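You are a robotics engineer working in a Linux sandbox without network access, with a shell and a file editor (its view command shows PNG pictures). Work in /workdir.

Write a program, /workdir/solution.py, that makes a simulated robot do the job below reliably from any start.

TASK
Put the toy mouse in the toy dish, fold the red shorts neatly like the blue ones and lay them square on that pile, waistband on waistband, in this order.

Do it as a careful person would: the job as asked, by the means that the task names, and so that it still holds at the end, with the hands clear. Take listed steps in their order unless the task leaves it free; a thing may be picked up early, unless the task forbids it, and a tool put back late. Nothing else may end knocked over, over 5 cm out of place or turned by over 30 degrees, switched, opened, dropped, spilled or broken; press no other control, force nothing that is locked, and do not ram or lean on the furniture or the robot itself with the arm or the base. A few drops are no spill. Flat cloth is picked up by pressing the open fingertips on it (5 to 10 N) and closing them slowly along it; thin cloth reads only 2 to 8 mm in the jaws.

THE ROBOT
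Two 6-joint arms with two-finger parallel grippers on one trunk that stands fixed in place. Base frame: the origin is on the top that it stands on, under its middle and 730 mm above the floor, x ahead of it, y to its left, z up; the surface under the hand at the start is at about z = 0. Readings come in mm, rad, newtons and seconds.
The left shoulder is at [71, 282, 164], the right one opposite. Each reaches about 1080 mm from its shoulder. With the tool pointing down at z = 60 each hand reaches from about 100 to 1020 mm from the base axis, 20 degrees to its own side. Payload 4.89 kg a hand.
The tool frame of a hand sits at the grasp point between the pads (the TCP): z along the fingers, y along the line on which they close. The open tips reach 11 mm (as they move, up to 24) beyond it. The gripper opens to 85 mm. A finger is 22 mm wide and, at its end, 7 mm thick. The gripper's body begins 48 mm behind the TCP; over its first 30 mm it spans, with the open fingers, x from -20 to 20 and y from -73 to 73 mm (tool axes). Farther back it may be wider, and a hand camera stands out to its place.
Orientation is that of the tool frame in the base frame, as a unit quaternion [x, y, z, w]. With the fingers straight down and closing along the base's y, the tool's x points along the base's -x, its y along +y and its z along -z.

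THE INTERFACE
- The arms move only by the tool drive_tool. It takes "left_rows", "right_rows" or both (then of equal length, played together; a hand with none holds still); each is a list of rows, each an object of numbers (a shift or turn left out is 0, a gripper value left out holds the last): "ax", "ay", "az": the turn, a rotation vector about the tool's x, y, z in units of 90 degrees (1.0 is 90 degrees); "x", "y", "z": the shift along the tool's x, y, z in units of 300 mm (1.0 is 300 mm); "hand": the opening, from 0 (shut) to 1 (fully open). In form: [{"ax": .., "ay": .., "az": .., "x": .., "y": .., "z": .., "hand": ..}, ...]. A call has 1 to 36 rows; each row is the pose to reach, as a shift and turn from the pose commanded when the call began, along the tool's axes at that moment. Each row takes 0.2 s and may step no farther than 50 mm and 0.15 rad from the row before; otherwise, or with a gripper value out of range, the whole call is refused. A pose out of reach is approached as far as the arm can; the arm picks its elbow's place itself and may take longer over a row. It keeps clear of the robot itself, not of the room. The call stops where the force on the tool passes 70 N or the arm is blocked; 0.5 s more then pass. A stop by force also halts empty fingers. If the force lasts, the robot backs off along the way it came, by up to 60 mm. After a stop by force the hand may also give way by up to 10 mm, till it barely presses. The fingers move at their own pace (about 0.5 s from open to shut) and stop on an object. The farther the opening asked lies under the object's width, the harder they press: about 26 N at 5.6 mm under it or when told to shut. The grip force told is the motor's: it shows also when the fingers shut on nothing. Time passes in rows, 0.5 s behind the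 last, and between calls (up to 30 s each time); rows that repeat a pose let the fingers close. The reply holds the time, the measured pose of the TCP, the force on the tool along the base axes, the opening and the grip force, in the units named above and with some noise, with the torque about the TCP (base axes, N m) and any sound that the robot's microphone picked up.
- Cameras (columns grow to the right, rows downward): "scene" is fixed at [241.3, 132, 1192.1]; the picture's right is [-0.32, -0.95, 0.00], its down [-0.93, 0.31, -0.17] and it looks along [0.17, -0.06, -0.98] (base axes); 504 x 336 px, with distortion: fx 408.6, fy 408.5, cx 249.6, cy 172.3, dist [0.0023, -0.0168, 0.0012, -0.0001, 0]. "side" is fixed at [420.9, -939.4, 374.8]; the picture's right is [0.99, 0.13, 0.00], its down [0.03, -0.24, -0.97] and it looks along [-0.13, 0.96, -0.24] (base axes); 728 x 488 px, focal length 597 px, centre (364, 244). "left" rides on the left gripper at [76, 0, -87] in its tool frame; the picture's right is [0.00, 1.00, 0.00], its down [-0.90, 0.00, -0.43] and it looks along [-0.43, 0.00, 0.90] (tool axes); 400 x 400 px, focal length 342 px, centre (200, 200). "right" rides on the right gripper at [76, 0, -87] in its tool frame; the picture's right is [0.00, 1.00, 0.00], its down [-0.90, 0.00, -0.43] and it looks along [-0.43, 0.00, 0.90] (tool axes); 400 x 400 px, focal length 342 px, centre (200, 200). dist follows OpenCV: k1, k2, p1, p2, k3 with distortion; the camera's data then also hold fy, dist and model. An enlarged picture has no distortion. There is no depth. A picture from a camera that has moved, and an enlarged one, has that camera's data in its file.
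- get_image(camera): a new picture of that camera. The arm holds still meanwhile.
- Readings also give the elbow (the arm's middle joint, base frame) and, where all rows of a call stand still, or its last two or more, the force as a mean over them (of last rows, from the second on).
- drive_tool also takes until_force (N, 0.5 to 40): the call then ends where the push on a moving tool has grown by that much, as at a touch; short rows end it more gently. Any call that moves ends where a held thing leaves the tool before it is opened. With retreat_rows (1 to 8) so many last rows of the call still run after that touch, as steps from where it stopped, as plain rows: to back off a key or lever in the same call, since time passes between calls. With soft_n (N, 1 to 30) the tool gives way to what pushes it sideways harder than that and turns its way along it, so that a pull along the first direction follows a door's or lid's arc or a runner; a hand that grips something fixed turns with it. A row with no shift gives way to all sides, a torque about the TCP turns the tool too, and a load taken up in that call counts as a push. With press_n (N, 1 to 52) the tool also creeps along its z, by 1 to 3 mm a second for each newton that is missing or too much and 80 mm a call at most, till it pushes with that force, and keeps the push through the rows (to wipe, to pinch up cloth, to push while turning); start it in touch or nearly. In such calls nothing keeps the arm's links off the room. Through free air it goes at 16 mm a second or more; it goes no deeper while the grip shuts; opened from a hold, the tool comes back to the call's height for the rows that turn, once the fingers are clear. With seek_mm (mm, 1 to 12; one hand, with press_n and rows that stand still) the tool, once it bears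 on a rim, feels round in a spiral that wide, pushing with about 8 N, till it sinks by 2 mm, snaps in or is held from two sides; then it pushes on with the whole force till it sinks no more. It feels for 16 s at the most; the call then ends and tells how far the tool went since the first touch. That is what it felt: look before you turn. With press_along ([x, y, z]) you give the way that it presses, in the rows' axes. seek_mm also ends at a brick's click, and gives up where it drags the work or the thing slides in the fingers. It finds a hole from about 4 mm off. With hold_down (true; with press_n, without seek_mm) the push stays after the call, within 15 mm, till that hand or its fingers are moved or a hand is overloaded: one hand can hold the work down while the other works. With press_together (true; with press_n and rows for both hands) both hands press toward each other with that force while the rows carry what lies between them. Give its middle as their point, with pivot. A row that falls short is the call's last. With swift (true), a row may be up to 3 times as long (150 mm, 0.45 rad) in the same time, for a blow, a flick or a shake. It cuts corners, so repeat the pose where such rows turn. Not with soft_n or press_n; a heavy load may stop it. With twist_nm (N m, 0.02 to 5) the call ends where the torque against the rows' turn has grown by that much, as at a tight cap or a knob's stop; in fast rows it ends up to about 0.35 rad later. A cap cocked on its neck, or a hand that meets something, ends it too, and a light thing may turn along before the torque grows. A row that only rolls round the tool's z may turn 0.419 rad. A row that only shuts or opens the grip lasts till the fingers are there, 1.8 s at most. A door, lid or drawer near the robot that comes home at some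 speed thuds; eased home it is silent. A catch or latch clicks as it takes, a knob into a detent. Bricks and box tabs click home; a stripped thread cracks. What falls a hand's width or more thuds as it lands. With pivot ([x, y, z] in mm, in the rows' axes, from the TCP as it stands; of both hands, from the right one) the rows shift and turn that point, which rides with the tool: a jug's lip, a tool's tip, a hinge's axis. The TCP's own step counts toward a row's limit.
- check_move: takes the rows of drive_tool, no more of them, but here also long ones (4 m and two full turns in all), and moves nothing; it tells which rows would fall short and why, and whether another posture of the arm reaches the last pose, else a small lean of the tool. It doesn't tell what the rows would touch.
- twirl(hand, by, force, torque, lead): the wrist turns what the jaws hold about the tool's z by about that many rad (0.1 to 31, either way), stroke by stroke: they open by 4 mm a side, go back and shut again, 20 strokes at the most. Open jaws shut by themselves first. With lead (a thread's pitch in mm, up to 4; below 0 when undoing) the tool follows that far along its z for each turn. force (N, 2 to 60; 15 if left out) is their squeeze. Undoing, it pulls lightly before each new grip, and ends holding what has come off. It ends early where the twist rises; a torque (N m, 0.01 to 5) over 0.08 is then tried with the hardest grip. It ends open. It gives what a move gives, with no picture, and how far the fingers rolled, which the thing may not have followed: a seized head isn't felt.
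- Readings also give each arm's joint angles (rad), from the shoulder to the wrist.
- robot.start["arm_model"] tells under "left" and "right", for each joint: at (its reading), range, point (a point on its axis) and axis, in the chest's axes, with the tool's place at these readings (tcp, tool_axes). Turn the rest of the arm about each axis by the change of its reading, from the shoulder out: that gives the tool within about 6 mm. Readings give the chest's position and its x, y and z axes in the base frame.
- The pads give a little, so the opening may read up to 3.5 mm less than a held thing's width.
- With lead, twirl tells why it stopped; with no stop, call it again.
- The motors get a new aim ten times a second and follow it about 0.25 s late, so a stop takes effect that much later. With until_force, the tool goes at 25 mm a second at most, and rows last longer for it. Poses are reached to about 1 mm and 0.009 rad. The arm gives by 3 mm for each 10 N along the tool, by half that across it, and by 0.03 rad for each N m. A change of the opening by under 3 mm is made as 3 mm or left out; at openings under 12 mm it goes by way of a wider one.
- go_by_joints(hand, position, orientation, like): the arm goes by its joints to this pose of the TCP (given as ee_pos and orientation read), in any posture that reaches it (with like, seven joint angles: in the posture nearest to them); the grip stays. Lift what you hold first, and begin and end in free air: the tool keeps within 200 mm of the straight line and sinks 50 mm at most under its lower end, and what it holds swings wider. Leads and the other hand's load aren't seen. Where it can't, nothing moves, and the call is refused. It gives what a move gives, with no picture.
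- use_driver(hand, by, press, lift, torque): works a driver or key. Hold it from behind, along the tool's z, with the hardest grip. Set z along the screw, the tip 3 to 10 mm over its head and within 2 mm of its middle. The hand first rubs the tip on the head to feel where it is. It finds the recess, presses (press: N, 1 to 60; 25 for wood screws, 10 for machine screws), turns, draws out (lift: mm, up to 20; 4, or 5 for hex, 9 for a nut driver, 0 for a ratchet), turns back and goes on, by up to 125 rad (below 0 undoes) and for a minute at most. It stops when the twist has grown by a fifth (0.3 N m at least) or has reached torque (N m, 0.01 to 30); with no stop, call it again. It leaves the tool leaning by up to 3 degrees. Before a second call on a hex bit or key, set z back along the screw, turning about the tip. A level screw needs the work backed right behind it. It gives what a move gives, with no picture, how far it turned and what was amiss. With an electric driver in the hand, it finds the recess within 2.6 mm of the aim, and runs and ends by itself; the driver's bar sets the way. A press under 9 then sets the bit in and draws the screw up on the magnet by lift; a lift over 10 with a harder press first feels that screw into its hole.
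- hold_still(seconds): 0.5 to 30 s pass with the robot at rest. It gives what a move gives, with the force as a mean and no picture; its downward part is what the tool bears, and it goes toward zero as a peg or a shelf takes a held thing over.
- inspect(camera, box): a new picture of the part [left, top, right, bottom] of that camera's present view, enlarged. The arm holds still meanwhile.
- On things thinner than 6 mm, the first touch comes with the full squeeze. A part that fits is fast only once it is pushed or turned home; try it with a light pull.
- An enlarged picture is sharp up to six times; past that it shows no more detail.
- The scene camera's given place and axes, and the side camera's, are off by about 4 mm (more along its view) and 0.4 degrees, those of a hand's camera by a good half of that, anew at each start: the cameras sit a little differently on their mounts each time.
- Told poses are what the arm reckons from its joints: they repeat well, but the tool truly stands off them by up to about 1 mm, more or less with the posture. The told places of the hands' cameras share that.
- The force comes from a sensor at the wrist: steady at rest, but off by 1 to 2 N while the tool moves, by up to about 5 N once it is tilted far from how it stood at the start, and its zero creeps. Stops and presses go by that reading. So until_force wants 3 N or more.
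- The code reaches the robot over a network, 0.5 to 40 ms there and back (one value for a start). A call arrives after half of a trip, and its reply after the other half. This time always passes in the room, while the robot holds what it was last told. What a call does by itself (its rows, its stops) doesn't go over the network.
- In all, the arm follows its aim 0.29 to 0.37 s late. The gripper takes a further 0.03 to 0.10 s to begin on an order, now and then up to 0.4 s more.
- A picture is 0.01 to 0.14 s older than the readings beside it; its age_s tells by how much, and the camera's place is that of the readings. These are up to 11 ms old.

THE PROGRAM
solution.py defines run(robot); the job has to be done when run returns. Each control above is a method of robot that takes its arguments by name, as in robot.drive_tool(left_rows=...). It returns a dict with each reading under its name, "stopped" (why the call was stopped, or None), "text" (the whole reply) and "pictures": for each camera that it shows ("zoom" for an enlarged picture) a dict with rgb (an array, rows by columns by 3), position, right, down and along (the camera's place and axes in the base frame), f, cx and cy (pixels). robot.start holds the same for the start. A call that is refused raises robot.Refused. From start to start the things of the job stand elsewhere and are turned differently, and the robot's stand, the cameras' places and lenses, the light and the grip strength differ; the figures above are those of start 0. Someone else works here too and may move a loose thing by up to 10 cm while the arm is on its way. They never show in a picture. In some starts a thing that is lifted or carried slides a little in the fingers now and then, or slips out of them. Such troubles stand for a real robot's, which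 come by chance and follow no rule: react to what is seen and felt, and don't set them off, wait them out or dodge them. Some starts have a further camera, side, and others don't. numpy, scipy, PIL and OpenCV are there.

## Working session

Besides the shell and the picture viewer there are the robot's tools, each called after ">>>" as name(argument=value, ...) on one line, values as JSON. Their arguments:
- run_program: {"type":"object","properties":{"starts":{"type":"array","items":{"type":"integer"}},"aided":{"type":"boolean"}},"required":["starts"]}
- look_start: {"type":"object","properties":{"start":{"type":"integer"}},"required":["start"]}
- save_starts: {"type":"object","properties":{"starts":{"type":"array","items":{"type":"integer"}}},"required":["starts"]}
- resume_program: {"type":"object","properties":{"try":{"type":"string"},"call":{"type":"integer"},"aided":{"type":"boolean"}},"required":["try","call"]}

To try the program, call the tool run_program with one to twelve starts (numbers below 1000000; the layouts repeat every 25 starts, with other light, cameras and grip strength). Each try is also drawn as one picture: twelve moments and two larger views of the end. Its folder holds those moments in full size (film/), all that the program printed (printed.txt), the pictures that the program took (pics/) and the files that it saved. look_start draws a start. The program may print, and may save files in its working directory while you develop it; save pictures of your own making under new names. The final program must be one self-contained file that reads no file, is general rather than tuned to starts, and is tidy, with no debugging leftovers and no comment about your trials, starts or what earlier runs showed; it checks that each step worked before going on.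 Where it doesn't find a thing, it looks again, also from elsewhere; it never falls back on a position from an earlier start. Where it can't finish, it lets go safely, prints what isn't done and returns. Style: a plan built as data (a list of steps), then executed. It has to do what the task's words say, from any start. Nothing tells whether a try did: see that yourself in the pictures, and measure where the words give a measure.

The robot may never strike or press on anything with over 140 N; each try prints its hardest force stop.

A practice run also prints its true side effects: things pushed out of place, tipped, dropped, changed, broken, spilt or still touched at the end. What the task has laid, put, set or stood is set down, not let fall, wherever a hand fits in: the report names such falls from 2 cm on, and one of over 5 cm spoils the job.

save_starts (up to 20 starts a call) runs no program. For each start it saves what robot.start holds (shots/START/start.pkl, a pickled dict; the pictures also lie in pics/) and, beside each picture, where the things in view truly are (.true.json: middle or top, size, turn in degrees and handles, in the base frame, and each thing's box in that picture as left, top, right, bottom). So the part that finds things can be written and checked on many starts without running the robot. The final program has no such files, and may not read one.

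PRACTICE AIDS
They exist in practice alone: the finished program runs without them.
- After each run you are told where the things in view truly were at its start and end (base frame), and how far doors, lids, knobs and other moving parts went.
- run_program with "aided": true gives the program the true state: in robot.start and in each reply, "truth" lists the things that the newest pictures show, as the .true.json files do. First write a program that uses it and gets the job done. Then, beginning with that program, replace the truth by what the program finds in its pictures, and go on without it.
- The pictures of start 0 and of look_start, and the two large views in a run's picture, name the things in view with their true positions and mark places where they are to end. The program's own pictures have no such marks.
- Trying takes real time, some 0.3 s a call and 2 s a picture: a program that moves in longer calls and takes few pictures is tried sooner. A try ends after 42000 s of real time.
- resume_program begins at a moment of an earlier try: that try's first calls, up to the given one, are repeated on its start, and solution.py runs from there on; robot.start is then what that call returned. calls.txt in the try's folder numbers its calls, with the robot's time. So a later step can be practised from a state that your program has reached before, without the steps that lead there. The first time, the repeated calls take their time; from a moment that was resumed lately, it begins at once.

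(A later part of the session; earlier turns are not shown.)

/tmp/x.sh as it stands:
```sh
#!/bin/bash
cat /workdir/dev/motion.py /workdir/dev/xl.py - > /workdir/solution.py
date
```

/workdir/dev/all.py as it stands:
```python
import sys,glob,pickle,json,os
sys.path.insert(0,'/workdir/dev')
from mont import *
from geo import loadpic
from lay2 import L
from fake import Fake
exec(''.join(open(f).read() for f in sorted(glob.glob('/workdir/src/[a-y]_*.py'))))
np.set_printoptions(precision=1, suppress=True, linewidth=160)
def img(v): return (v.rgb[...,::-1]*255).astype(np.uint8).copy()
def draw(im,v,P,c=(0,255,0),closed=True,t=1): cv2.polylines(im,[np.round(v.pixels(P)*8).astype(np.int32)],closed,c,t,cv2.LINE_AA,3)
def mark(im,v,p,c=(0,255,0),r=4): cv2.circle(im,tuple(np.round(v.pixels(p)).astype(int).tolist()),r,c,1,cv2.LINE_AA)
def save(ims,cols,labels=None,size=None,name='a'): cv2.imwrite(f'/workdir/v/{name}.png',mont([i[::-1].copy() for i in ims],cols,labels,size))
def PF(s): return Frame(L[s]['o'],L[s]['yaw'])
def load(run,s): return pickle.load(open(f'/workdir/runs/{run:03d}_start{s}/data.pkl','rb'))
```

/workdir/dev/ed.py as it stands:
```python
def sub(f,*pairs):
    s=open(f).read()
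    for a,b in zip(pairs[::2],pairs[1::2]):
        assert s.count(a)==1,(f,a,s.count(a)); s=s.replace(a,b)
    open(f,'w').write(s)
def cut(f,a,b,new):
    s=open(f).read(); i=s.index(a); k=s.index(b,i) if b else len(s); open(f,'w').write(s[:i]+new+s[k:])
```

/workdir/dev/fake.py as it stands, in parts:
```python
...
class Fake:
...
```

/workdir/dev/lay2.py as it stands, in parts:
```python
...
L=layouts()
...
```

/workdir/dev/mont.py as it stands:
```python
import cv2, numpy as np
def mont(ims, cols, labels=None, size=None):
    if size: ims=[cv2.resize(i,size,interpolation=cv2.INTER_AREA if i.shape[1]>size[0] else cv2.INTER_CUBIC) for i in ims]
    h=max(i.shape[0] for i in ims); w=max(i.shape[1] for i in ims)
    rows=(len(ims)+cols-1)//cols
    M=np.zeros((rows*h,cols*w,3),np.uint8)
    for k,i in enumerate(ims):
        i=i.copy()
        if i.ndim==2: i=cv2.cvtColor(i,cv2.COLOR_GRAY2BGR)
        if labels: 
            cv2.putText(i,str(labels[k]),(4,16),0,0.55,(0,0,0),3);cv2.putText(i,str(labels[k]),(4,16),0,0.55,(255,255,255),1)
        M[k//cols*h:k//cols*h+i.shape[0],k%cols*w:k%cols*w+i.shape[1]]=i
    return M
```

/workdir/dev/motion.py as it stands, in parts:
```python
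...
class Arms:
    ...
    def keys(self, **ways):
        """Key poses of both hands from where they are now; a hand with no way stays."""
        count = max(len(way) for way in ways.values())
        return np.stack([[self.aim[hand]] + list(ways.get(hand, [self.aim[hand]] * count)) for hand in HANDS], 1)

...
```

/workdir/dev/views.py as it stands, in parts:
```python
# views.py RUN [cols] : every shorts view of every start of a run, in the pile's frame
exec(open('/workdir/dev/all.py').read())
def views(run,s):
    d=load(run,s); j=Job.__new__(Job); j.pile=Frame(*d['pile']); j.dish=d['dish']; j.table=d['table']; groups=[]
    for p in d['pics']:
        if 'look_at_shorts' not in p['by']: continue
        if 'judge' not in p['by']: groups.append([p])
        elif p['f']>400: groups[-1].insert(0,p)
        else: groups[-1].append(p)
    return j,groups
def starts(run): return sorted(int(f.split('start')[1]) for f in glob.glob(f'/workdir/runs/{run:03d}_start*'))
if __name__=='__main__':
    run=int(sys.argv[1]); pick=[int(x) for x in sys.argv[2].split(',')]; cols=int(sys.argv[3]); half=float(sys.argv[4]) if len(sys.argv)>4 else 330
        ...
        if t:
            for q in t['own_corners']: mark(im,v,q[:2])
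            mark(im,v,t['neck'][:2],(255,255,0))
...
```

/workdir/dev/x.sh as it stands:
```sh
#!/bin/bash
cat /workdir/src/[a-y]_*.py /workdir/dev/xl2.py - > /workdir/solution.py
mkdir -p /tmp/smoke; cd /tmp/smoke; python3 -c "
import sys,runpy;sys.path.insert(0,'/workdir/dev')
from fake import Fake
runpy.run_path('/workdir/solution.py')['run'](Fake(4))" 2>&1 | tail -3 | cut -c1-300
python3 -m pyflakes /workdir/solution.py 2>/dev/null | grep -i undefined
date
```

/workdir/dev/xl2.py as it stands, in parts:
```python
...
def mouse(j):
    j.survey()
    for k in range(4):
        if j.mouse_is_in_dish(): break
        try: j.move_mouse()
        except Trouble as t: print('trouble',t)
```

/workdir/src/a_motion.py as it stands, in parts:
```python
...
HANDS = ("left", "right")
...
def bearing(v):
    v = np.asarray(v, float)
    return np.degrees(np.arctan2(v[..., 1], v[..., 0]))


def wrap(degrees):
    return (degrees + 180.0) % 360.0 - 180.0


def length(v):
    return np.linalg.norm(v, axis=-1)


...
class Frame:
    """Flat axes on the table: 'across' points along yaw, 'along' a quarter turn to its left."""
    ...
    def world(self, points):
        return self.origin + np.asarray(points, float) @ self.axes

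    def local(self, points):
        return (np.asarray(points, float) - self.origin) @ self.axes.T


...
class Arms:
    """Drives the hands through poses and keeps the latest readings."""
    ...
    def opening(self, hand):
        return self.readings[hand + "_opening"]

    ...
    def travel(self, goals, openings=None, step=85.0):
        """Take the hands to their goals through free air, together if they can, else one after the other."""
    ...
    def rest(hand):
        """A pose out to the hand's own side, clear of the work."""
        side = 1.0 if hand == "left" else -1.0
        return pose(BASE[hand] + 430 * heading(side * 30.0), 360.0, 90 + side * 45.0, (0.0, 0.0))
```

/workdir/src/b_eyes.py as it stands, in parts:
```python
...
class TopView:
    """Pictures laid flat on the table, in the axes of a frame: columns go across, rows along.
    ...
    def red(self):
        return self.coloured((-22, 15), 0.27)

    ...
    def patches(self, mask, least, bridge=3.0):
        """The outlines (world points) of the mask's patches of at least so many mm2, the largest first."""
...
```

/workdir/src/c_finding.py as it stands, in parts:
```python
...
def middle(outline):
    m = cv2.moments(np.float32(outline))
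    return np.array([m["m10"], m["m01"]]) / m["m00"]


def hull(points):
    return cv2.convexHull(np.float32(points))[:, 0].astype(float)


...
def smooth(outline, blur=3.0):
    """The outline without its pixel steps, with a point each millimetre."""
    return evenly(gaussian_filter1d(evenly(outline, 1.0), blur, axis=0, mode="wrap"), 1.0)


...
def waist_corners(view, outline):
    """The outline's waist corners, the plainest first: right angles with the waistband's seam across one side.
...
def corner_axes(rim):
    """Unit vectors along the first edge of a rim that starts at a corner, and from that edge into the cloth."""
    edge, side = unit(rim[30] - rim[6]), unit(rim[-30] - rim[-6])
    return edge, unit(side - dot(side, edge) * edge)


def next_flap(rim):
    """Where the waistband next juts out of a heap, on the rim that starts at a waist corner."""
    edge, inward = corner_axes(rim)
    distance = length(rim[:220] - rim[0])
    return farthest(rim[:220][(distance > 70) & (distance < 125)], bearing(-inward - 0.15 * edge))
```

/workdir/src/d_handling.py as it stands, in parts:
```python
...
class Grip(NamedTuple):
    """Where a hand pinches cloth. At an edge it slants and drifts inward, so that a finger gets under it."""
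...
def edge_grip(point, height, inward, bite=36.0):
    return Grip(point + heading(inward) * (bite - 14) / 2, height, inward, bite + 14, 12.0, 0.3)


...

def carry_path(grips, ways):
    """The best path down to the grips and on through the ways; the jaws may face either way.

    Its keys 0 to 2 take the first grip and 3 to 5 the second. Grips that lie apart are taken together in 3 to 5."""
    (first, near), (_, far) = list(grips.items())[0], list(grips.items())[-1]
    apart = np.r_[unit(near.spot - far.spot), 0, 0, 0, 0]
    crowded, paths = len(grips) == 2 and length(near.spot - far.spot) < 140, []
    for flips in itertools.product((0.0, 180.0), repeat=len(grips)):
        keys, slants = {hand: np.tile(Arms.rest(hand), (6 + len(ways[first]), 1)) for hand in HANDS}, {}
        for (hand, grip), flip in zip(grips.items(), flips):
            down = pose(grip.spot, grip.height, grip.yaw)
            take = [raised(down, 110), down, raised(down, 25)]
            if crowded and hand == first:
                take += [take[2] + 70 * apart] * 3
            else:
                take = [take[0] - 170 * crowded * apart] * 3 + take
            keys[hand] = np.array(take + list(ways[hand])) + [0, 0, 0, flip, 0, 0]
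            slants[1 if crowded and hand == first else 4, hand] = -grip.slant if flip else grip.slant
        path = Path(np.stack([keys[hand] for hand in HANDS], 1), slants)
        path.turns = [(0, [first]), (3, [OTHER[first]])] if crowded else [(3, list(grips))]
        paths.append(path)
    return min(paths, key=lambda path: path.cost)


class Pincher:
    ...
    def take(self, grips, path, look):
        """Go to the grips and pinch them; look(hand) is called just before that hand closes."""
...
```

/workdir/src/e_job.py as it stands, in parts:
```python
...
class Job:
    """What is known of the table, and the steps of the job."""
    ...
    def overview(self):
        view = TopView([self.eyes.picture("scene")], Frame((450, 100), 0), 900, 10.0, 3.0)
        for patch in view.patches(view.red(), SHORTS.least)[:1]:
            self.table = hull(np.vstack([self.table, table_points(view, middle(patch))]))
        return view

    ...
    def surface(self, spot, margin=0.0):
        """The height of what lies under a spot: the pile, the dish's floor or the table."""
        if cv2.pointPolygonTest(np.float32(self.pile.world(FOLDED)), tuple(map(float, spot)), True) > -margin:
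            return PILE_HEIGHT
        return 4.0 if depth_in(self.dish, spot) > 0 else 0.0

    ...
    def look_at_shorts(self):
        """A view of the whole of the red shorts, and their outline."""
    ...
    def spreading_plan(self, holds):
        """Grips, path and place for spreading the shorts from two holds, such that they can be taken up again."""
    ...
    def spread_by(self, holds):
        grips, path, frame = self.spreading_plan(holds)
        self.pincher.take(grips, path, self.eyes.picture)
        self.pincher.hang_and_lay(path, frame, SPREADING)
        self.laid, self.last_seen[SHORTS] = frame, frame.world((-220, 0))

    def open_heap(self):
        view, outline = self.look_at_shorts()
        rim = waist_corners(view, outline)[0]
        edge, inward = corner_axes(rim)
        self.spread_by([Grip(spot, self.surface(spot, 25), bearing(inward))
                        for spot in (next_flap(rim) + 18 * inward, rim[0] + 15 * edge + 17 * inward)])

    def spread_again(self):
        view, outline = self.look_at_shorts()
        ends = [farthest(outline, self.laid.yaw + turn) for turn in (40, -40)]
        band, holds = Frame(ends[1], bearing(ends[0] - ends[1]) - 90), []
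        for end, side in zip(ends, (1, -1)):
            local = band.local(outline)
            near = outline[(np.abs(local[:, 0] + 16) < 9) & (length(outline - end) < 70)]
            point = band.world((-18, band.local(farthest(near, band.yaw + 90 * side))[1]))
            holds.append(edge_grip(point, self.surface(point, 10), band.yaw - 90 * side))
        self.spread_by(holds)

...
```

View /workdir/v/a.png

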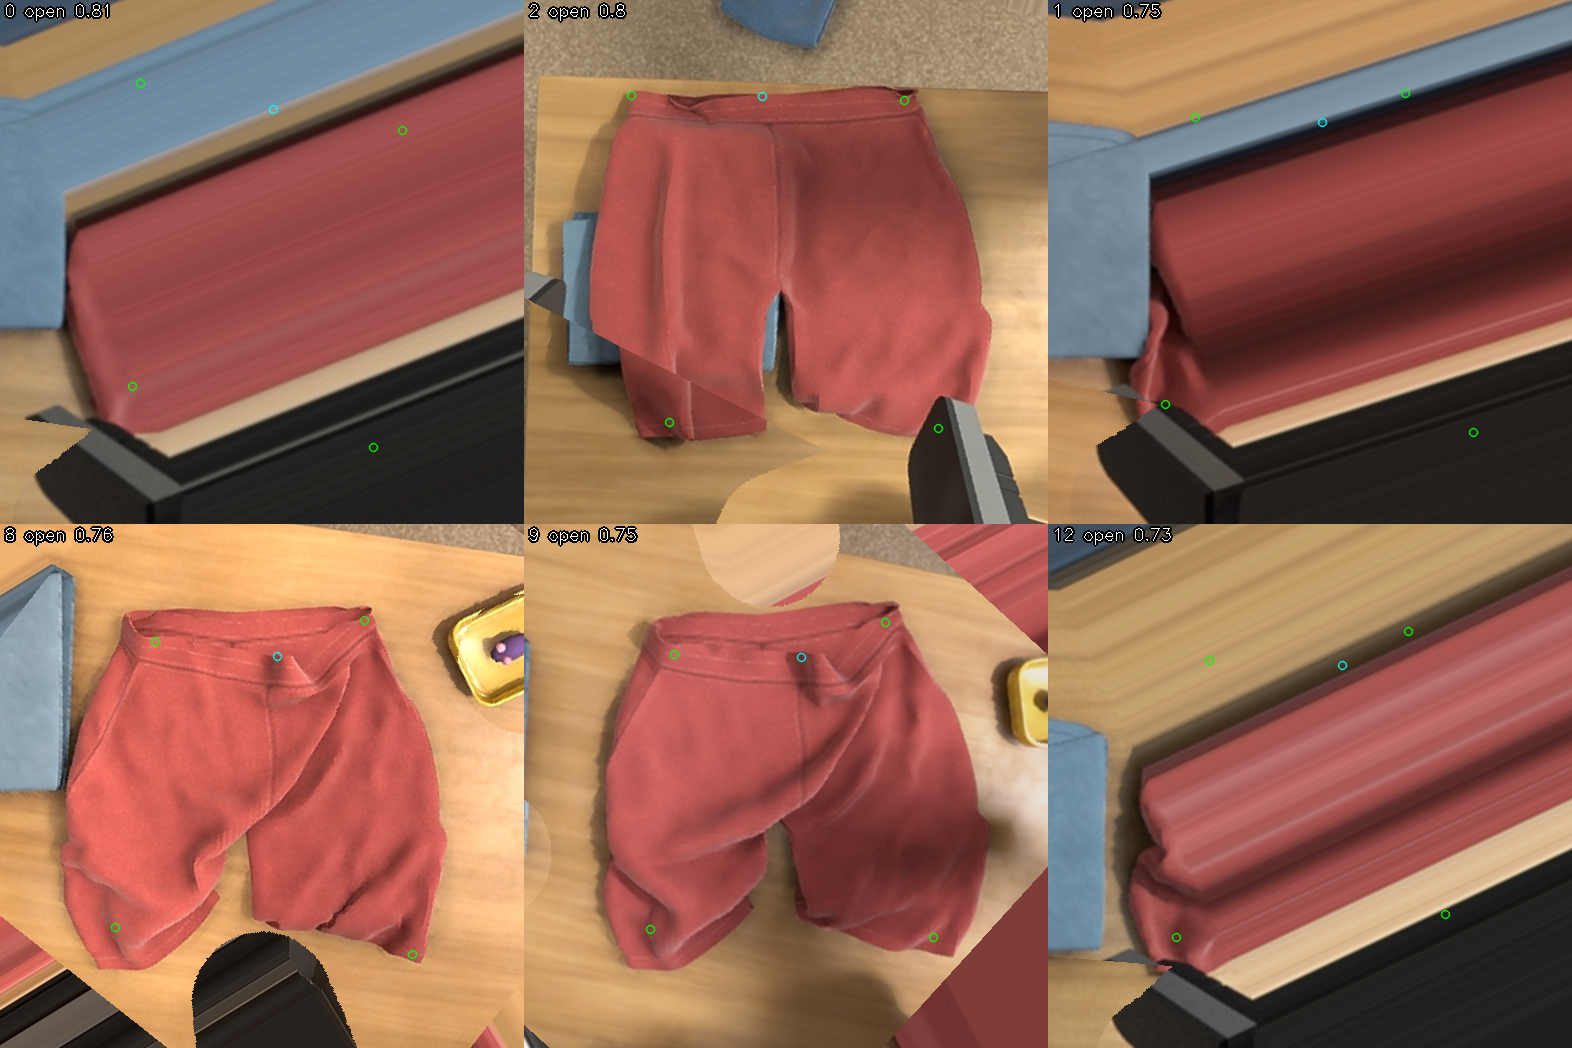

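```bash
cd /workdir && cat > /tmp/p.py <<'E'
exec(open('/workdir/dev/all.py').read())
exec(open('/workdir/dev/views.py').read().split("if __name__")[0])
ims=[];lab=[]
for s in (2,8,12):
    j,G=views(27,s); g=G[0]; t=g[0]['truth']
    v=TopView(g,Frame(j.pile.world((150,-150)),0),600,6.0,3); c=middle(hull(v.patches(v.red(),0)[0]))
    v=TopView(g,Frame(c,0),250,6.0,1.0); o=smooth(v.patches(v.red(),0)[0],2.0)
    rim=waist_corners(v,o)[0]; e,i=corner_axes(rim); f=next_flap(rim)
    F=Frame(rim[0],bearing(e)); print(s,'inward',F.local(rim[0]+i),'flap',F.local(f),[F.local(q[:2]).round().tolist()+[q[2]] for q in t['own_corners']+[t['neck']]])
    v=TopView(g,Frame(F.world((70,0))+15*i,F.yaw),105,6.0,0.35); im=img(v)
    for q in t['own_corners']+[t['neck']]: mark(im,v,q[:2])
    mark(im,v,f,(255,255,0)); mark(im,v,rim[0],(255,255,0))
    for x in range(0,161,20):
        for y in range(-60,61,20): mark(im,v,F.world((x,y)),(255,255,255),1)
    ims.append(im); lab.append(str(s))
save(ims,3,lab)
E
python3 /tmp/p.py
```

```text
2 inward [ 0. -1.] flap [85.  61.9] [[113.0, -106.0, 1.0], [214.0, -23.0, 1.0], [152.0, 61.0, 5.0], [17.0, -4.0, 2.0], [145.0, -3.0, 1.0]]
8 inward [-0. -1.] flap [82.2 62.2] [[109.0, -108.0, 1.0], [211.0, -26.0, 1.0], [150.0, 58.0, 5.0], [14.0, -6.0, 2.0], [141.0, -5.0, 1.0]]
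12 inward [ 0. -1.] flap [84.5 61.2] [[108.0, -106.0, 1.0], [210.0, -25.0, 1.0], [149.0, 60.0, 5.0], [13.0, -2.0, 2.0], [141.0, -2.0, 1.0]]
```

View /workdir/v/a.png

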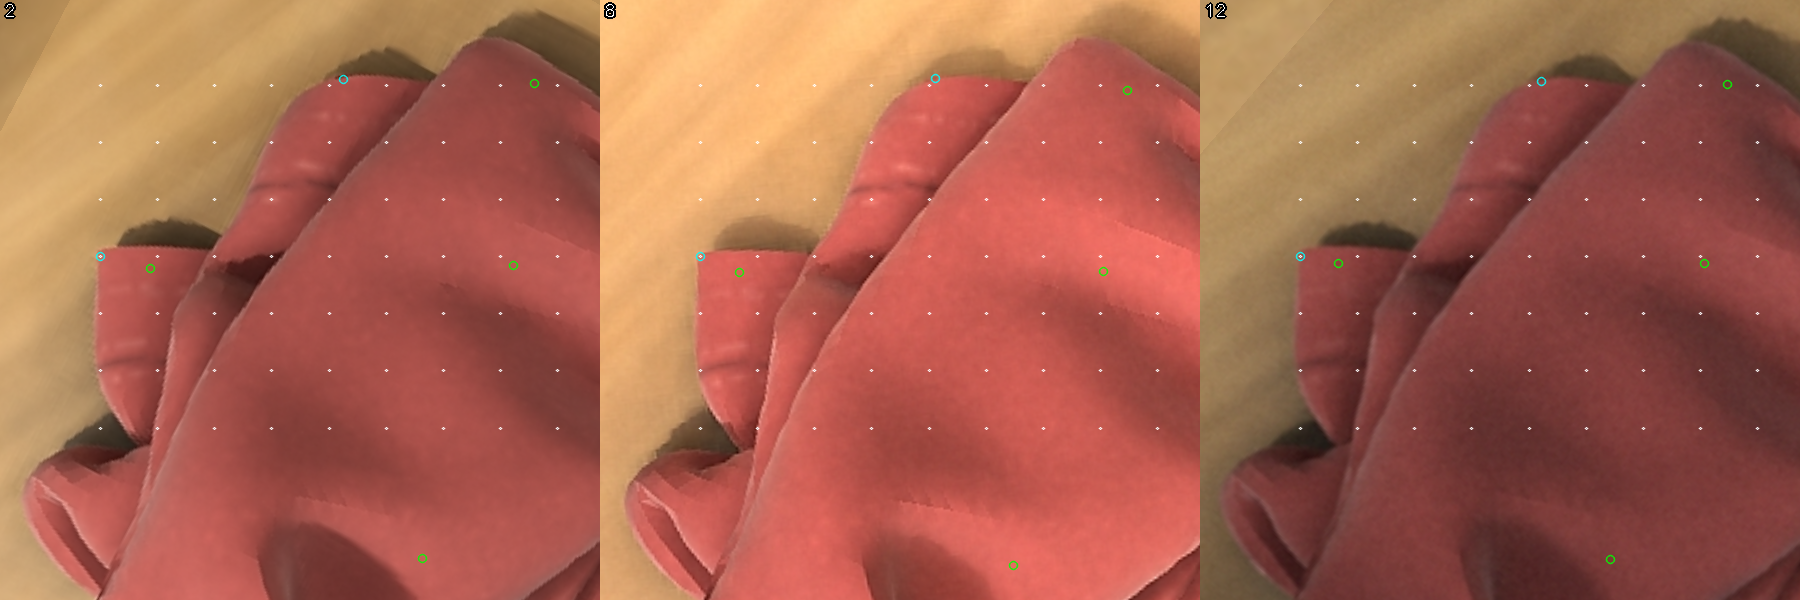

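```bash
cd /workdir && cat dev/lay2.py dev/fake.py; ls /tmp/*.py | head -30; cat dev/mont.py; sed -n '/^def body/,$p' runs/027_start0/solution.py
```

```text
import sys;sys.path.insert(0,'/workdir/dev')
from lay import *; from geo import *
from motion import heading,bearing,wrap,BASE
import cv2
L=layouts()
ref=L[4]['own'][:,:2]
for s,l in L.items():
    l['o']=l['c']-158.5*l['r']-139*l['w']
    a=ref-ref.mean(0); b=l['own'][:,:2]-l['own'][:,:2].mean(0)
    ang=np.arctan2((a[:,0]*b[:,1]-a[:,1]*b[:,0]).sum(),(a*b).sum()); R=np.array([[np.cos(ang),-np.sin(ang)],[np.sin(ang),np.cos(ang)]])
    l['hang']=np.degrees(ang); l['res']=np.abs(a@R.T-b).max()
    l['H']=lambda p,R=R,m=l['own'][:,:2].mean(0): (np.array(p,float)-ref.mean(0))@R.T+m
    l['P']=lambda r,w,l=l: l['o']+r*l['r']+w*l['w']
    l['f']=lambda p,l=l: np.array([(p[:2]-l['o'])@l['r'],(p[:2]-l['o'])@l['w']])
if __name__=='__main__':
    ims=[]
    from mont import mont
    for s,l in L.items():
        f=lambda p:l['f'](p).astype(int).tolist()
        print(s,'heap turn %.0f res %.1f'%(wrap(l['hang']-l['yaw']+2),l['res']),'corner',f(l['H']((247,-77))),'flap',f(l['H']((219,12))),'dish',f(l['dish']),int(wrap(l['dyaw']-l['yaw'])))
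        p=loadpic(f'/workdir/shots/{s}/pics/000_scene.png')
        Rr,W=np.meshgrid(np.arange(700,-550,-4.),np.arange(500,-1000,-4.),indexing='ij')
        X=l['o']+Rr[...,None]*l['r']+W[...,None]*l['w']
        uv=project(p,np.dstack([X,0*W])).astype(np.float32)
        im=cv2.remap(p['rgb'],uv[...,0],uv[...,1],cv2.INTER_LINEAR)[...,::-1].copy()
        for r in (0,475): cv2.line(im,(0,int((700-r)/4)),(375,int((700-r)/4)),(255,255,255),1)
        for b,c in ((BASE['left'],(0,255,0)),(BASE['right'],(0,0,255)),(np.zeros(3),(255,0,0))):
            q=l['f'](b); cv2.circle(im,(int((500-q[1])/4),int((700-q[0])/4)),18,c,2)
        ims.append(im)
    cv2.imwrite('/workdir/v/a.png',mont(ims,5,[str(s) for s in L]))
"kinematic stand-in for the robot: checks row limits, counts time"
import numpy as np,pickle
from scipy.spatial.transform import Rotation as Rot
class Fake:
    class Refused(Exception): pass
    def __init__(s,n):
        s.start=pickle.load(open(f'/workdir/shots/{n}/start.pkl','rb')); s.st={k:v for k,v in s.start.items() if k!='pictures'}; s.log=[]
    def drive_tool(s,**k):
        n=0
        for h in('left','right'):
            rows=k.get(h+'_rows')
            if not rows: continue
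            n=len(rows); assert n<=36
            p=np.array(s.st[h+'_ee_pos']); R=Rot.from_quat(s.st[h+'_orientation']); lp=np.zeros(3); lr=Rot.identity(); m=3 if k.get('swift') else 1
            for r in rows:
                d=np.array([r.get(c,0) for c in 'xyz'])*300; q=Rot.from_rotvec(np.array([r.get('a'+c,0) for c in 'xyz'])*np.pi/2)
                assert np.linalg.norm(d-lp)<=50*m and (lr.inv()*q).magnitude()<=0.15*m,(np.linalg.norm(d-lp),(lr.inv()*q).magnitude())
                lp,lr=d,q
                if 'hand' in r: s.st[h+'_opening']=r['hand']*85
            s.st[h+'_ee_pos']=p+R.apply(lp); s.st[h+'_orientation']=(R*lr).as_quat()
        s.st['time_s']+=0.2*n+0.5
        return dict(s.st,stopped=None)
    def get_image(s,camera): return dict(pictures={camera:s.start['pictures'][camera]})
/tmp/h.py
/tmp/p.py
/tmp/t.py
import cv2, numpy as np
def mont(ims, cols, labels=None, size=None):
    if size: ims=[cv2.resize(i,size,interpolation=cv2.INTER_AREA if i.shape[1]>size[0] else cv2.INTER_CUBIC) for i in ims]
    h=max(i.shape[0] for i in ims); w=max(i.shape[1] for i in ims)
    rows=(len(ims)+cols-1)//cols
    M=np.zeros((rows*h,cols*w,3),np.uint8)
    for k,i in enumerate(ims):
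        i=i.copy()
        if i.ndim==2: i=cv2.cvtColor(i,cv2.COLOR_GRAY2BGR)
        if labels: 
            cv2.putText(i,str(labels[k]),(4,16),0,0.55,(0,0,0),3);cv2.putText(i,str(labels[k]),(4,16),0,0.55,(255,255,255),1)
        M[k//cols*h:k//cols*h+i.shape[0],k%cols*w:k%cols*w+i.shape[1]]=i
    return M
def body(j,a):
    mouse(j)
    j.open_heap()
    j.spread_again()
    j.look_at_shorts()
```

```bash
cd /workdir && head -c 1800 /tmp/t.py; echo ------; head -c 1500 /tmp/h.py; cat dev/lay.py
```

```text
exec(open('/workdir/dev/all.py').read())
import time
for s in range(25):
    j=Job(Fake(s)); l=L[s]; j.overview(); j.arms.travel({h:Arms.rest(h) for h in HANDS})
    if os.path.exists(f'runs/024_start{s}/data.pkl'): j.table=pickle.load(open(f'runs/024_start{s}/data.pkl','rb'))['table']
    j.pile=PF(s); j.dish=Frame(l['dish'],l['dyaw']).world([(-75,-55),(75,-55),(75,55),(-75,55)])
    holds=[Grip(l['H'](q),0,l['hang']-16) for q in ((217,6),(259,-79))]
    t=time.time(); grips,path,fr=j.spreading_plan(holds)
    g2,p2,f2=j.spreading_plan([edge_grip(fr.world((0,180*k)),0,fr.yaw-90*k) for k in (1,-1)])
    lean=lambda p,k: length(p.keys[k,:,4:]).round().astype(int).tolist()
    print(s,'t%.0f'%(time.time()-t),'miss %.0f %.0f'%(path.miss,p2.miss),lean(path,1),lean(path,4),lean(p2,4),end=' || ')
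------
import sys,pickle,glob;sys.path.insert(0,'/workdir/dev')
from mont import *
exec(open('/workdir/src/a_motion.py').read()+open('/workdir/src/b_eyes.py').read())
from lay2 import L
ims=[]
for s in (5,7,8,9,12,18,19,21):
    d=pickle.load(open(f'/workdir/runs/023_start{s}/data.pkl','rb'))
    p=d['heap']; p=p[0] if isinstance(p,tuple) else p
    l=L[s]; F=Frame(l['H']((290,-20)),l['hang'])
    v=TopView(p,F,170,5,0.75); im=(v.rgb[...,::-1]*255).astype(np.uint8).copy()
    for q in ((247,-77),(219,12),(281,46),(223,70)):
        cv2.circle(im,tuple(v.pixels(l['H'](q)).astype(int).tolist()),3,(0,255,0),1)
    ims.append(im[::-1].copy()); print(s,F.local(p['position'][:2]).round(),p['position'][2])
cv2.imwrite('/workdir/v/a.png',mont(ims,4))
import json,glob,numpy as np
def layouts():
    L={}
    for s in range(25):
        T=[t for f in sorted(glob.glob(f'/workdir/shots/{s}/pics/*.true.json')) for t in json.load(open(f))['things']]
        m=[t for t in T if t['name']=='toy mouse'][0]; d=[t for t in T if t['name']=='toy dish' and 'top' in t][0]
        r=[t for t in T if t['name']=='red shorts'][0]
        yaw=m['yaw']-124.; a=np.radians(yaw); rr=np.array([np.cos(a),np.sin(a)]); w=np.array([-rr[1],rr[0]])
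        c=np.array(m['centre'][:2])-41*rr+0.4*w
        b=[t for t in T if t['name'].startswith('folded') and t['centre'][2]>20]
        if b: c=np.array(b[0]['centre'][:2]); yaw=b[0]['yaw']
        L[s]=dict(c=c,yaw=yaw,r=rr,w=w,dish=np.array(d['top'][:2]),dyaw=d['yaw'],heap=np.array(r['centre'][:2]),own=np.array(r['own_corners']))
    return L
if __name__=='__main__':
    BL,BR=np.array([60,420]),np.array([60,-420])
    for s,l in layouts().items():
        o=l['c']-158*l['r']-139*l['w']; P=lambda r,w:o+r*l['r']+w*l['w']
        f=lambda p:(int((p-o)@l['r']),int((p-o)@l['w']))
        print(s,int(l['yaw']),'R->Fc,Fs,Ws',*[int(np.linalg.norm(P(*q)-BR)) for q in [(0,0),(285,0),(186,275)]],'| L->Fc,N,Ho',*[int(np.linalg.norm(P(*q)-BL)) for q in [(0,0),(0,275),(300,205)]],'| in pile frame: BL',f(BL),'BR',f(BR),'pole',f(np.zeros(2)),'dish',f(l['dish']),'heap',f(l['heap']))
```

```bash
cd /workdir && cat >> dev/all.py <<'E'
def CF(s):
    "the heap's corner frame in a layout"
    a=np.array([(110,-107),(212,-25),(150,60),(15,-4)],float); b=L[s]['own'][:,:2]
    m=(a-a.mean(0)).T@(b-b.mean(0)); yaw=bearing((m[0,0]+m[1,1],m[0,1]-m[1,0]))
    return Frame(b.mean(0)-Frame((0,0),yaw).world(a.mean(0)),yaw)
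def stub(s):
    j=Job(Fake(s)); l=L[s]; j.overview(); j.arms.travel({h:Arms.rest(h) for h in HANDS})
    fs=sorted(glob.glob(f'/workdir/runs/0[2-9][4-9]_start{s}/data.pkl'))
    if fs: j.table=pickle.load(open(fs[0],'rb'))['table']
    j.pile=PF(s); j.dish=Frame(l['dish'],l['dyaw']).world([(-75,-55),(75,-55),(75,55),(-75,55)])
    return j
E
python3 - <<'E'
exec(open('/workdir/dev/ed.py').read())
sub('/workdir/src/d_handling.py','take += [take[2] + 70 * apart] * 3','take += [take[2] + SHIFT * apart] * 3','def carry_path(','SHIFT = 0.0\n\n\ndef carry_path(')
E
cat > /tmp/t.py <<'E'
exec(open('/workdir/dev/all.py').read())
import time
for s in (0,1,2,3,5,7,8,9,12,15,18,19):
    j=stub(s); F=CF(s); out=[]
    flap=edge_grip(F.world((62,43)),0,F.yaw-27,22); corner=edge_grip(F.world((0,-14)),0,F.yaw,20)
    for holds in ([flap,corner],[corner,flap]):
        grips,path,fr=j.spreading_plan(holds)
        lean=lambda p,k: length(p.keys[k,:,4:]).round().astype(int).tolist()
        out+=[list(grips)[0][0],'miss %.0f'%path.miss,lean(path,1),lean(path,4),'|']
    print(s,*out)
E
time python3 /tmp/t.py
```

```text
0 l miss 2 [9, 3] [33, 12] | r miss 2 [2, 10] [14, 36] |
1 l miss 5 [10, 19] [26, 16] | r miss 3 [12, 10] [15, 36] |
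2 l miss 8 [14, 14] [31, 15] | r miss 9 [23, 12] [4, 49] |
3 l miss 4 [10, 6] [29, 13] | r miss 3 [6, 11] [14, 36] |
5 l miss 4 [10, 3] [36, 15] | r miss 7 [46, 10] [9, 49] |
7 l miss 3 [9, 2] [33, 11] | r miss 3 [1, 10] [14, 35] |
8 l miss 2 [10, 4] [33, 12] | r miss 3 [3, 10] [14, 37] |
9 l miss 5 [10, 4] [32, 12] | r miss 5 [3, 10] [14, 38] |
12 l miss 20 [11, 0] [33, 12] | r miss 17 [0, 10] [14, 36] |
15 l miss 27 [11, 0] [32, 12] | r miss 26 [1, 9] [3, 42] |
18 l miss 4 [10, 4] [33, 12] | r miss 3 [3, 10] [14, 37] |
19 l miss 2 [10, 3] [33, 12] | r miss 3 [3, 10] [14, 38] |
real	1m51.994s
user	3m29.279s
sys	0m0.463s
```

```bash
cd /workdir && python3 - <<'E'
exec(open('/workdir/dev/ed.py').read())
cut('/workdir/src/c_finding.py','def next_flap(rim):',None,'''def next_fold(rim):
    """Where a fold of the waistband next juts out of a heap, on the rim that starts at a waist corner.

    Gives a point on the fold and the bearing from there into the cloth."""
    edge, inward = corner_axes(rim)
    distance = length(rim[:220] - rim[0])
    tip = np.argmax(np.where((distance > 60) & (distance < 125), rim[:220] @ (-edge - inward), -np.inf))
    return rim[tip - 16], bearing(rim[tip - 8] - rim[tip - 30]) + wrap(bearing(inward) - bearing(edge))
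''')
E
cat > /tmp/p.py <<'E'
exec(open('/workdir/dev/all.py').read())
exec(open('/workdir/dev/views.py').read().split("if __name__")[0])
for s in starts(27):
    j,G=views(27,s); g=G[0]; t=g[0]['truth']
    v=TopView(g,Frame(j.pile.world((150,-150)),0),600,6.0,3); c=middle(hull(v.patches(v.red(),0)[0]))
    v=TopView(g,Frame(c,0),250,j.relief,1.0); o=smooth(v.patches(v.red(),0)[0],2.0)
    rim=waist_corners(v,o)[0]; e,i=corner_axes(rim); f,b=next_fold(rim); F=CF(s)
    print(s,'corner',F.local(rim[0]),'edge %.0f side %.0f'%(wrap(bearing(e)-F.yaw),wrap(bearing(rim[-26]-rim[-6])-F.yaw)),F.local(rim[-14]),'fold',F.local(f),'%.0f'%wrap(b-F.yaw))
E
python3 /tmp/p.py
```

```text
0 corner [ 1.7 -2.6] edge -1 side -94 [ -0.6 -16.1] fold [60.8 38.3] -26
1 corner [2.8 2.9] edge -1 side -93 [  0.7 -10.6] fold [62.  43.2] -27
2 corner [-2. -0.] edge -0 side -93 [ -3.9 -13.6] fold [56.7 39.5] -26
5 corner [2.9 3.9] edge 1 side -93 [ 1.1 -9.8] fold [61.3 44.1] -25
8 corner [0.9 1.5] edge -0 side -92 [ -1.3 -11.9] fold [60.3 44.4] -27
9 corner [ 2.3 -0.2] edge 1 side -93 [  0.1 -13.8] fold [59.9 40. ] -26
12 corner [ 1.3 -1.4] edge 0 side -93 [ -0.8 -15.1] fold [59.9 38.3] -25
15 corner [ 0.7 -2.5] edge 1 side -94 [ -1.6 -16.1] fold [58.4 35.8] -24
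```

```bash
cd /workdir && python3 - <<'E'
exec(open('/workdir/dev/ed.py').read())
cut('/workdir/src/e_job.py','    def open_heap(self):','    def spread_again','''    def open_heap(self, bites=(22.0, 20.0)):
        view, outline = self.look_at_shorts()
        rim = waist_corners(view, outline)[0]
        edge, inward = corner_axes(rim)
        fold, into = next_fold(rim)
        spot = rim[0] + 15 * edge + 17 * inward
        self.spread_by([edge_grip(fold, self.surface(fold, 10), into, bites[0]),
                        edge_grip(rim[-15], self.surface(rim[-15], 10), bearing(edge), bites[1]) if bites[1] else
                        Grip(spot, self.surface(spot, 25), bearing(inward))])

''')
import sys; sys.path.insert(0,'/workdir/dev')
from lay2 import L
open('/workdir/dev/xl2.py','a').write("ORIGINS=np.array(%s)\ndef layout(j): return int(np.argmin(length(ORIGINS-j.pile.origin)))\n"%[L[s]['o'].round().astype(int).tolist() for s in range(25)])
import numpy as np
O=np.array([L[s]['o'] for s in range(25)]); d=np.linalg.norm(O[:,None]-O,axis=-1)+1e3*np.eye(25); print(d.min(1).round())
E
dev/x.sh <<'E'
def body(j,a):
    mouse(j); s=layout(j)
    v={0:(22,20),3:(22,20),8:(22,20),1:(28,24),7:(28,24),9:(28,24),2:(22,0),5:(22,0),18:(28,0)}.get(s,(22,20))
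    rel=j.pincher.release
    def release(h): print(s,v,[a.opening(x) for x in HANDS],'span %.0f'%length(a.aim['left'][:2]-a.aim['right'][:2])); rel(h)
    j.pincher.release=release
    j.open_heap(v)
    j.look_at_shorts()
E
```

```text
[ 40.  11.  34.  20.  56. 160.  12.  12.  23.  56.  76.  34.  24.  11.
  37.  37.  34.  20.  58.  32.  42. 343.  22.  23.  22.]
FAILED Trouble('the toy dish was not found') ['mouse', 'survey', 'find_dish', 'seek']
real 2 s
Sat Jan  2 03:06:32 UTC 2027
```

>>> run_program(starts=[0,3,8,1,7,9,2,5,18], aided=true)

```text
start 0: the program ran to its end; ended at 101 s after 66 calls; force stops 0; side effects: none; picture: runs/028_start0/film.png
truly, at the start (base frame, mm): toy mouse middle [810.0, 319.0, 45.0], turned 82.0 degrees; toy dish top [243.0, -255.0, 4.0], turned 23.0 degrees; red shorts middle [377.0, 170.0, 34.0], its own corners (two of the hem, then the upper outer ends) [[398.0, 128.0, 1.0], [492.0, 218.0, 1.0], [425.0, 297.0, 5.0], [295.0, 224.0, 2.0]], the middle of its top edge [422.0, 234.0, 1.0], 18% lying open
truly, at the end (base frame, mm): toy mouse middle [238.0, -257.0, 17.0], turned -158.0 degrees; toy dish top [243.0, -255.0, 4.0], turned 23.0 degrees; red shorts middle [490.0, 85.0, 8.0], its own corners (two of the hem, then the upper outer ends) [[171.0, 123.0, 16.0], [509.0, 386.0, 18.0], [663.0, 95.0, 21.0], [460.0, -128.0, 12.0]], the middle of its top edge [592.0, 8.0, 11.0], 66% lying open
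trouble the jaws missed the mouse
0 (22, 20) [5.3, 2.6] span 244
real 1042 s

start 3: the program ran to its end; ended at 92 s after 59 calls; force stops 0; side effects: none; picture: runs/028_start3/film.png
truly, at the start (base frame, mm): toy mouse middle [753.0, 433.0, 45.0], turned 77.0 degrees; toy dish top [334.0, -218.0, 4.0], turned 53.0 degrees; red shorts middle [375.0, 217.0, 34.0], its own corners (two of the hem, then the upper outer ends) [[393.0, 174.0, 1.0], [493.0, 257.0, 1.0], [431.0, 341.0, 5.0], [296.0, 276.0, 2.0]], the middle of its top edge [424.0, 277.0, 1.0], 18% lying open; folded blue shorts middle [725.0, 463.0, 24.0], turned -47.0 degrees; folded blue shorts middle [719.0, 441.0, 8.0], turned -49.0 degrees; toy dish middle [334.0, -218.0, 15.0], turned 53.0 degrees
truly, at the end (base frame, mm): toy mouse middle [334.0, -213.0, 17.0], turned -127.0 degrees; toy dish top [334.0, -218.0, 4.0], turned 53.0 degrees; red shorts middle [530.0, 155.0, 9.0], its own corners (two of the hem, then the upper outer ends) [[214.0, 186.0, 12.0], [535.0, 436.0, 9.0], [704.0, 163.0, 27.0], [586.0, -98.0, 16.0]], the middle of its top edge [667.0, 48.0, 58.0], 68% lying open
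3 (22, 20) [6.4, 3.1] span 237
real 1123 s

start 8: the program ran to its end; ended at 105 s after 66 calls; force stops 0; side effects: none; picture: runs/028_start8/film.png
truly, at the start (base frame, mm): toy mouse middle [566.0, 360.0, 45.0], turned 133.0 degrees; toy dish top [662.0, -345.0, 4.0], turned 123.0 degrees; red shorts middle [354.0, -32.0, 34.0], its own corners (two of the hem, then the upper outer ends) [[396.0, -51.0, 1.0], [414.0, 78.0, 1.0], [312.0, 98.0, 5.0], [256.0, -41.0, 2.0]], the middle of its top edge [349.0, 46.0, 1.0], 18% lying open; toy dish middle [662.0, -345.0, 15.0], turned 123.0 degrees; folded blue shorts middle [526.0, 355.0, 24.0], turned 9.0 degrees; folded blue shorts middle [536.0, 339.0, 8.0], turned 6.0 degrees
truly, at the end (base frame, mm): toy mouse middle [662.0, -341.0, 17.0], turned 124.0 degrees; toy dish top [662.0, -345.0, 4.0], turned 123.0 degrees; red shorts middle [475.0, -11.0, 12.0], its own corners (two of the hem, then the upper outer ends) [[280.0, -227.0, 2.0], [209.0, 29.0, 2.0], [557.0, 152.0, 17.0], [645.0, -129.0, 40.0]], the middle of its top edge [591.0, 52.0, 42.0], 64% lying open
trouble the jaws missed the mouse
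8 (22, 20) [5.5, 3.3] span 236
real 1146 s

start 1: the program ran to its end; ended at 57 s after 40 calls; force stops 0; side effects: clean shorts is still touched; picture: runs/028_start1/film.png
truly, at the start (base frame, mm): toy mouse middle [751.0, 363.0, 45.0], turned 87.0 degrees; toy dish top [285.0, -269.0, 4.0], turned 5.0 degrees; red shorts middle [343.0, 192.0, 34.0], its own corners (two of the hem, then the upper outer ends) [[355.0, 147.0, 1.0], [466.0, 216.0, 1.0], [416.0, 307.0, 5.0], [273.0, 261.0, 2.0]], the middle of its top edge [400.0, 245.0, 1.0], 18% lying open; folded blue shorts middle [719.0, 388.0, 24.0], turned -37.0 degrees; folded blue shorts middle [716.0, 370.0, 8.0], turned -40.0 degrees
truly, at the end (base frame, mm): toy mouse middle [280.0, -272.0, 17.0], turned 5.0 degrees; toy dish top [285.0, -269.0, 4.0], turned 5.0 degrees; red shorts middle [340.0, 193.0, 35.0], its own corners (two of the hem, then the upper outer ends) [[355.0, 147.0, 1.0], [464.0, 231.0, 1.0], [393.0, 316.0, 4.0], [273.0, 261.0, 2.0]], the middle of its top edge [385.0, 254.0, 1.0], 18% lying open; yarn winder leaflet middle [494.0, 336.0, -228.0], turned 45.0 degrees; folded blue shorts middle [719.0, 388.0, 24.0], turned -37.0 degrees; folded blue shorts middle [716.0, 370.0, 8.0], turned -40.0 degrees
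FAILED Trouble('no clear way for the arms') ['open_heap', 'spread_by', 'take', 'pinch', 'move']
real 350 s

start 7: the program ran to its end; ended at 94 s after 61 calls; force stops 0; side effects: none; picture: runs/028_start7/film.png
truly, at the start (base frame, mm): toy mouse middle [779.0, 299.0, 45.0], turned 83.0 degrees; toy dish top [285.0, -175.0, 4.0], turned 74.0 degrees; red shorts middle [364.0, 177.0, 34.0], its own corners (two of the hem, then the upper outer ends) [[382.0, 134.0, 1.0], [481.0, 219.0, 1.0], [419.0, 302.0, 5.0], [284.0, 235.0, 2.0]], the middle of its top edge [412.0, 238.0, 1.0], 18% lying open; folded blue shorts middle [748.0, 327.0, 24.0], turned -41.0 degrees; folded blue shorts middle [745.0, 306.0, 8.0], turned -43.0 degrees; toy dish middle [285.0, -175.0, 15.0], turned 74.0 degrees
truly, at the end (base frame, mm): toy mouse middle [286.0, -171.0, 17.0], turned -106.0 degrees; toy dish top [285.0, -175.0, 4.0], turned 74.0 degrees; red shorts middle [531.0, 116.0, 10.0], its own corners (two of the hem, then the upper outer ends) [[236.0, 110.0, 7.0], [440.0, 398.0, 15.0], [714.0, 162.0, 20.0], [546.0, -84.0, 10.0]], the middle of its top edge [648.0, 73.0, 25.0], 63% lying open
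7 (28, 24) [6.5, 3.1] span 228
real 1162 s

start 9: the program ran to its end; ended at 90 s after 57 calls; force stops 0; side effects: none; picture: runs/028_start9/film.png
truly, at the start (base frame, mm): toy mouse middle [423.0, 424.0, 45.0], turned 136.0 degrees; toy dish top [600.0, -395.0, 4.0], turned 109.0 degrees; red shorts middle [337.0, 25.0, 34.0], its own corners (two of the hem, then the upper outer ends) [[382.0, 12.0, 1.0], [379.0, 142.0, 1.0], [275.0, 146.0, 5.0], [242.0, 0.0, 2.0]], the middle of its top edge [320.0, 101.0, 1.0], 18% lying open; folded blue shorts middle [383.0, 417.0, 24.0], turned 12.0 degrees; folded blue shorts middle [392.0, 403.0, 8.0], turned 9.0 degrees; toy dish middle [600.0, -395.0, 15.0], turned 109.0 degrees
truly, at the end (base frame, mm): toy mouse middle [599.0, -393.0, 17.0], turned 109.0 degrees; toy dish top [600.0, -395.0, 4.0], turned 109.0 degrees; red shorts middle [456.0, 8.0, 9.0], its own corners (two of the hem, then the upper outer ends) [[283.0, -230.0, 3.0], [187.0, 113.0, 16.0], [533.0, 189.0, 24.0], [621.0, -110.0, 11.0]], the middle of its top edge [568.0, 71.0, 10.0], 64% lying open; folded blue shorts middle [383.0, 417.0, 24.0], turned 12.0 degrees; folded blue shorts middle [392.0, 403.0, 8.0], turned 9.0 degrees
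9 (28, 24) [5.3, 2.8] span 231
real 1192 s

start 2: the program ran to its end; ended at 100 s after 59 calls; force stops 0; side effects: none; picture: runs/028_start2/film.png
truly, at the start (base frame, mm): toy mouse middle [659.0, 310.0, 45.0], turned 81.0 degrees; toy dish top [103.0, -188.0, 4.0], turned 58.0 degrees; red shorts middle [276.0, 151.0, 34.0], its own corners (two of the hem, then the upper outer ends) [[299.0, 111.0, 1.0], [388.0, 206.0, 1.0], [316.0, 281.0, 5.0], [191.0, 199.0, 2.0]], the middle of its top edge [317.0, 217.0, 1.0], 18% lying open; folded blue shorts middle [630.0, 338.0, 24.0], turned -43.0 degrees; folded blue shorts middle [627.0, 316.0, 8.0], turned -45.0 degrees
truly, at the end (base frame, mm): toy mouse middle [98.0, -192.0, 17.0], turned -121.0 degrees; toy dish top [103.0, -188.0, 4.0], turned 58.0 degrees; red shorts middle [549.0, 234.0, 21.0], its own corners (two of the hem, then the upper outer ends) [[235.0, 275.0, 8.0], [479.0, 496.0, 5.0], [830.0, 224.0, 10.0], [580.0, -15.0, 20.0]], the middle of its top edge [716.0, 79.0, 7.0], 74% lying open
2 (22, 0) [4.8, 3.6] span 250
real 1195 s

start 5: the program ran to its end; ended at 89 s after 56 calls; force stops 0; side effects: none; picture: runs/028_start5/film.png
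truly, at the start (base frame, mm): toy mouse middle [387.0, 570.0, 45.0], turned 133.0 degrees; toy dish top [461.0, -193.0, 4.0], turned 77.0 degrees; red shorts middle [326.0, 190.0, 34.0], its own corners (two of the hem, then the upper outer ends) [[373.0, 187.0, 1.0], [344.0, 314.0, 1.0], [242.0, 297.0, 5.0], [238.0, 147.0, 2.0]], the middle of its top edge [295.0, 262.0, 1.0], 18% lying open; toy dish middle [461.0, -193.0, 15.0], turned 77.0 degrees
truly, at the end (base frame, mm): toy mouse middle [458.0, -199.0, 17.0], turned -103.0 degrees; toy dish top [461.0, -193.0, 4.0], turned 77.0 degrees; red shorts middle [377.0, 184.0, 8.0], its own corners (two of the hem, then the upper outer ends) [[248.0, -107.0, 13.0], [92.0, 165.0, 7.0], [403.0, 373.0, 17.0], [617.0, 146.0, 18.0]], the middle of its top edge [528.0, 291.0, 54.0], 72% lying open; toy fish middle [503.0, -815.0, 13.0], turned 175.0 degrees; label feeder middle [334.0, -860.0, 40.0], turned 90.0 degrees; pate can middle [605.0, -815.0, 17.0], turned 90.0 degrees
5 (22, 0) [5.6, 3.1] span 234
real 1186 s

start 18: the program ran to its end; ended at 93 s after 56 calls; force stops 0; side effects: none; picture: runs/028_start18/film.png
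truly, at the start (base frame, mm): toy mouse middle [421.0, 370.0, 45.0], turned 137.0 degrees; toy dish top [570.0, -410.0, 4.0], turned 78.0 degrees; red shorts middle [310.0, -9.0, 34.0], its own corners (two of the hem, then the upper outer ends) [[355.0, -22.0, 1.0], [353.0, 108.0, 1.0], [249.0, 113.0, 5.0], [215.0, -33.0, 2.0]], the middle of its top edge [294.0, 67.0, 1.0], 18% lying open; toy dish middle [570.0, -410.0, 15.0], turned 78.0 degrees; folded blue shorts middle [381.0, 361.0, 24.0], turned 13.0 degrees; folded blue shorts middle [389.0, 347.0, 8.0], turned 10.0 degrees
truly, at the end (base frame, mm): toy mouse middle [569.0, -405.0, 17.0], turned -102.0 degrees; toy dish top [570.0, -410.0, 4.0], turned 78.0 degrees; red shorts middle [421.0, -44.0, 9.0], its own corners (two of the hem, then the upper outer ends) [[145.0, -204.0, 10.0], [188.0, 111.0, 11.0], [557.0, 81.0, 22.0], [600.0, -215.0, 20.0]], the middle of its top edge [603.0, -37.0, 54.0], 73% lying open
18 (28, 0) [6.3, 2.6] span 244
real 1110 s
```

```bash
cd /workdir && python3 dev/views.py 28 1 4 330
```

```text
(no output)
```

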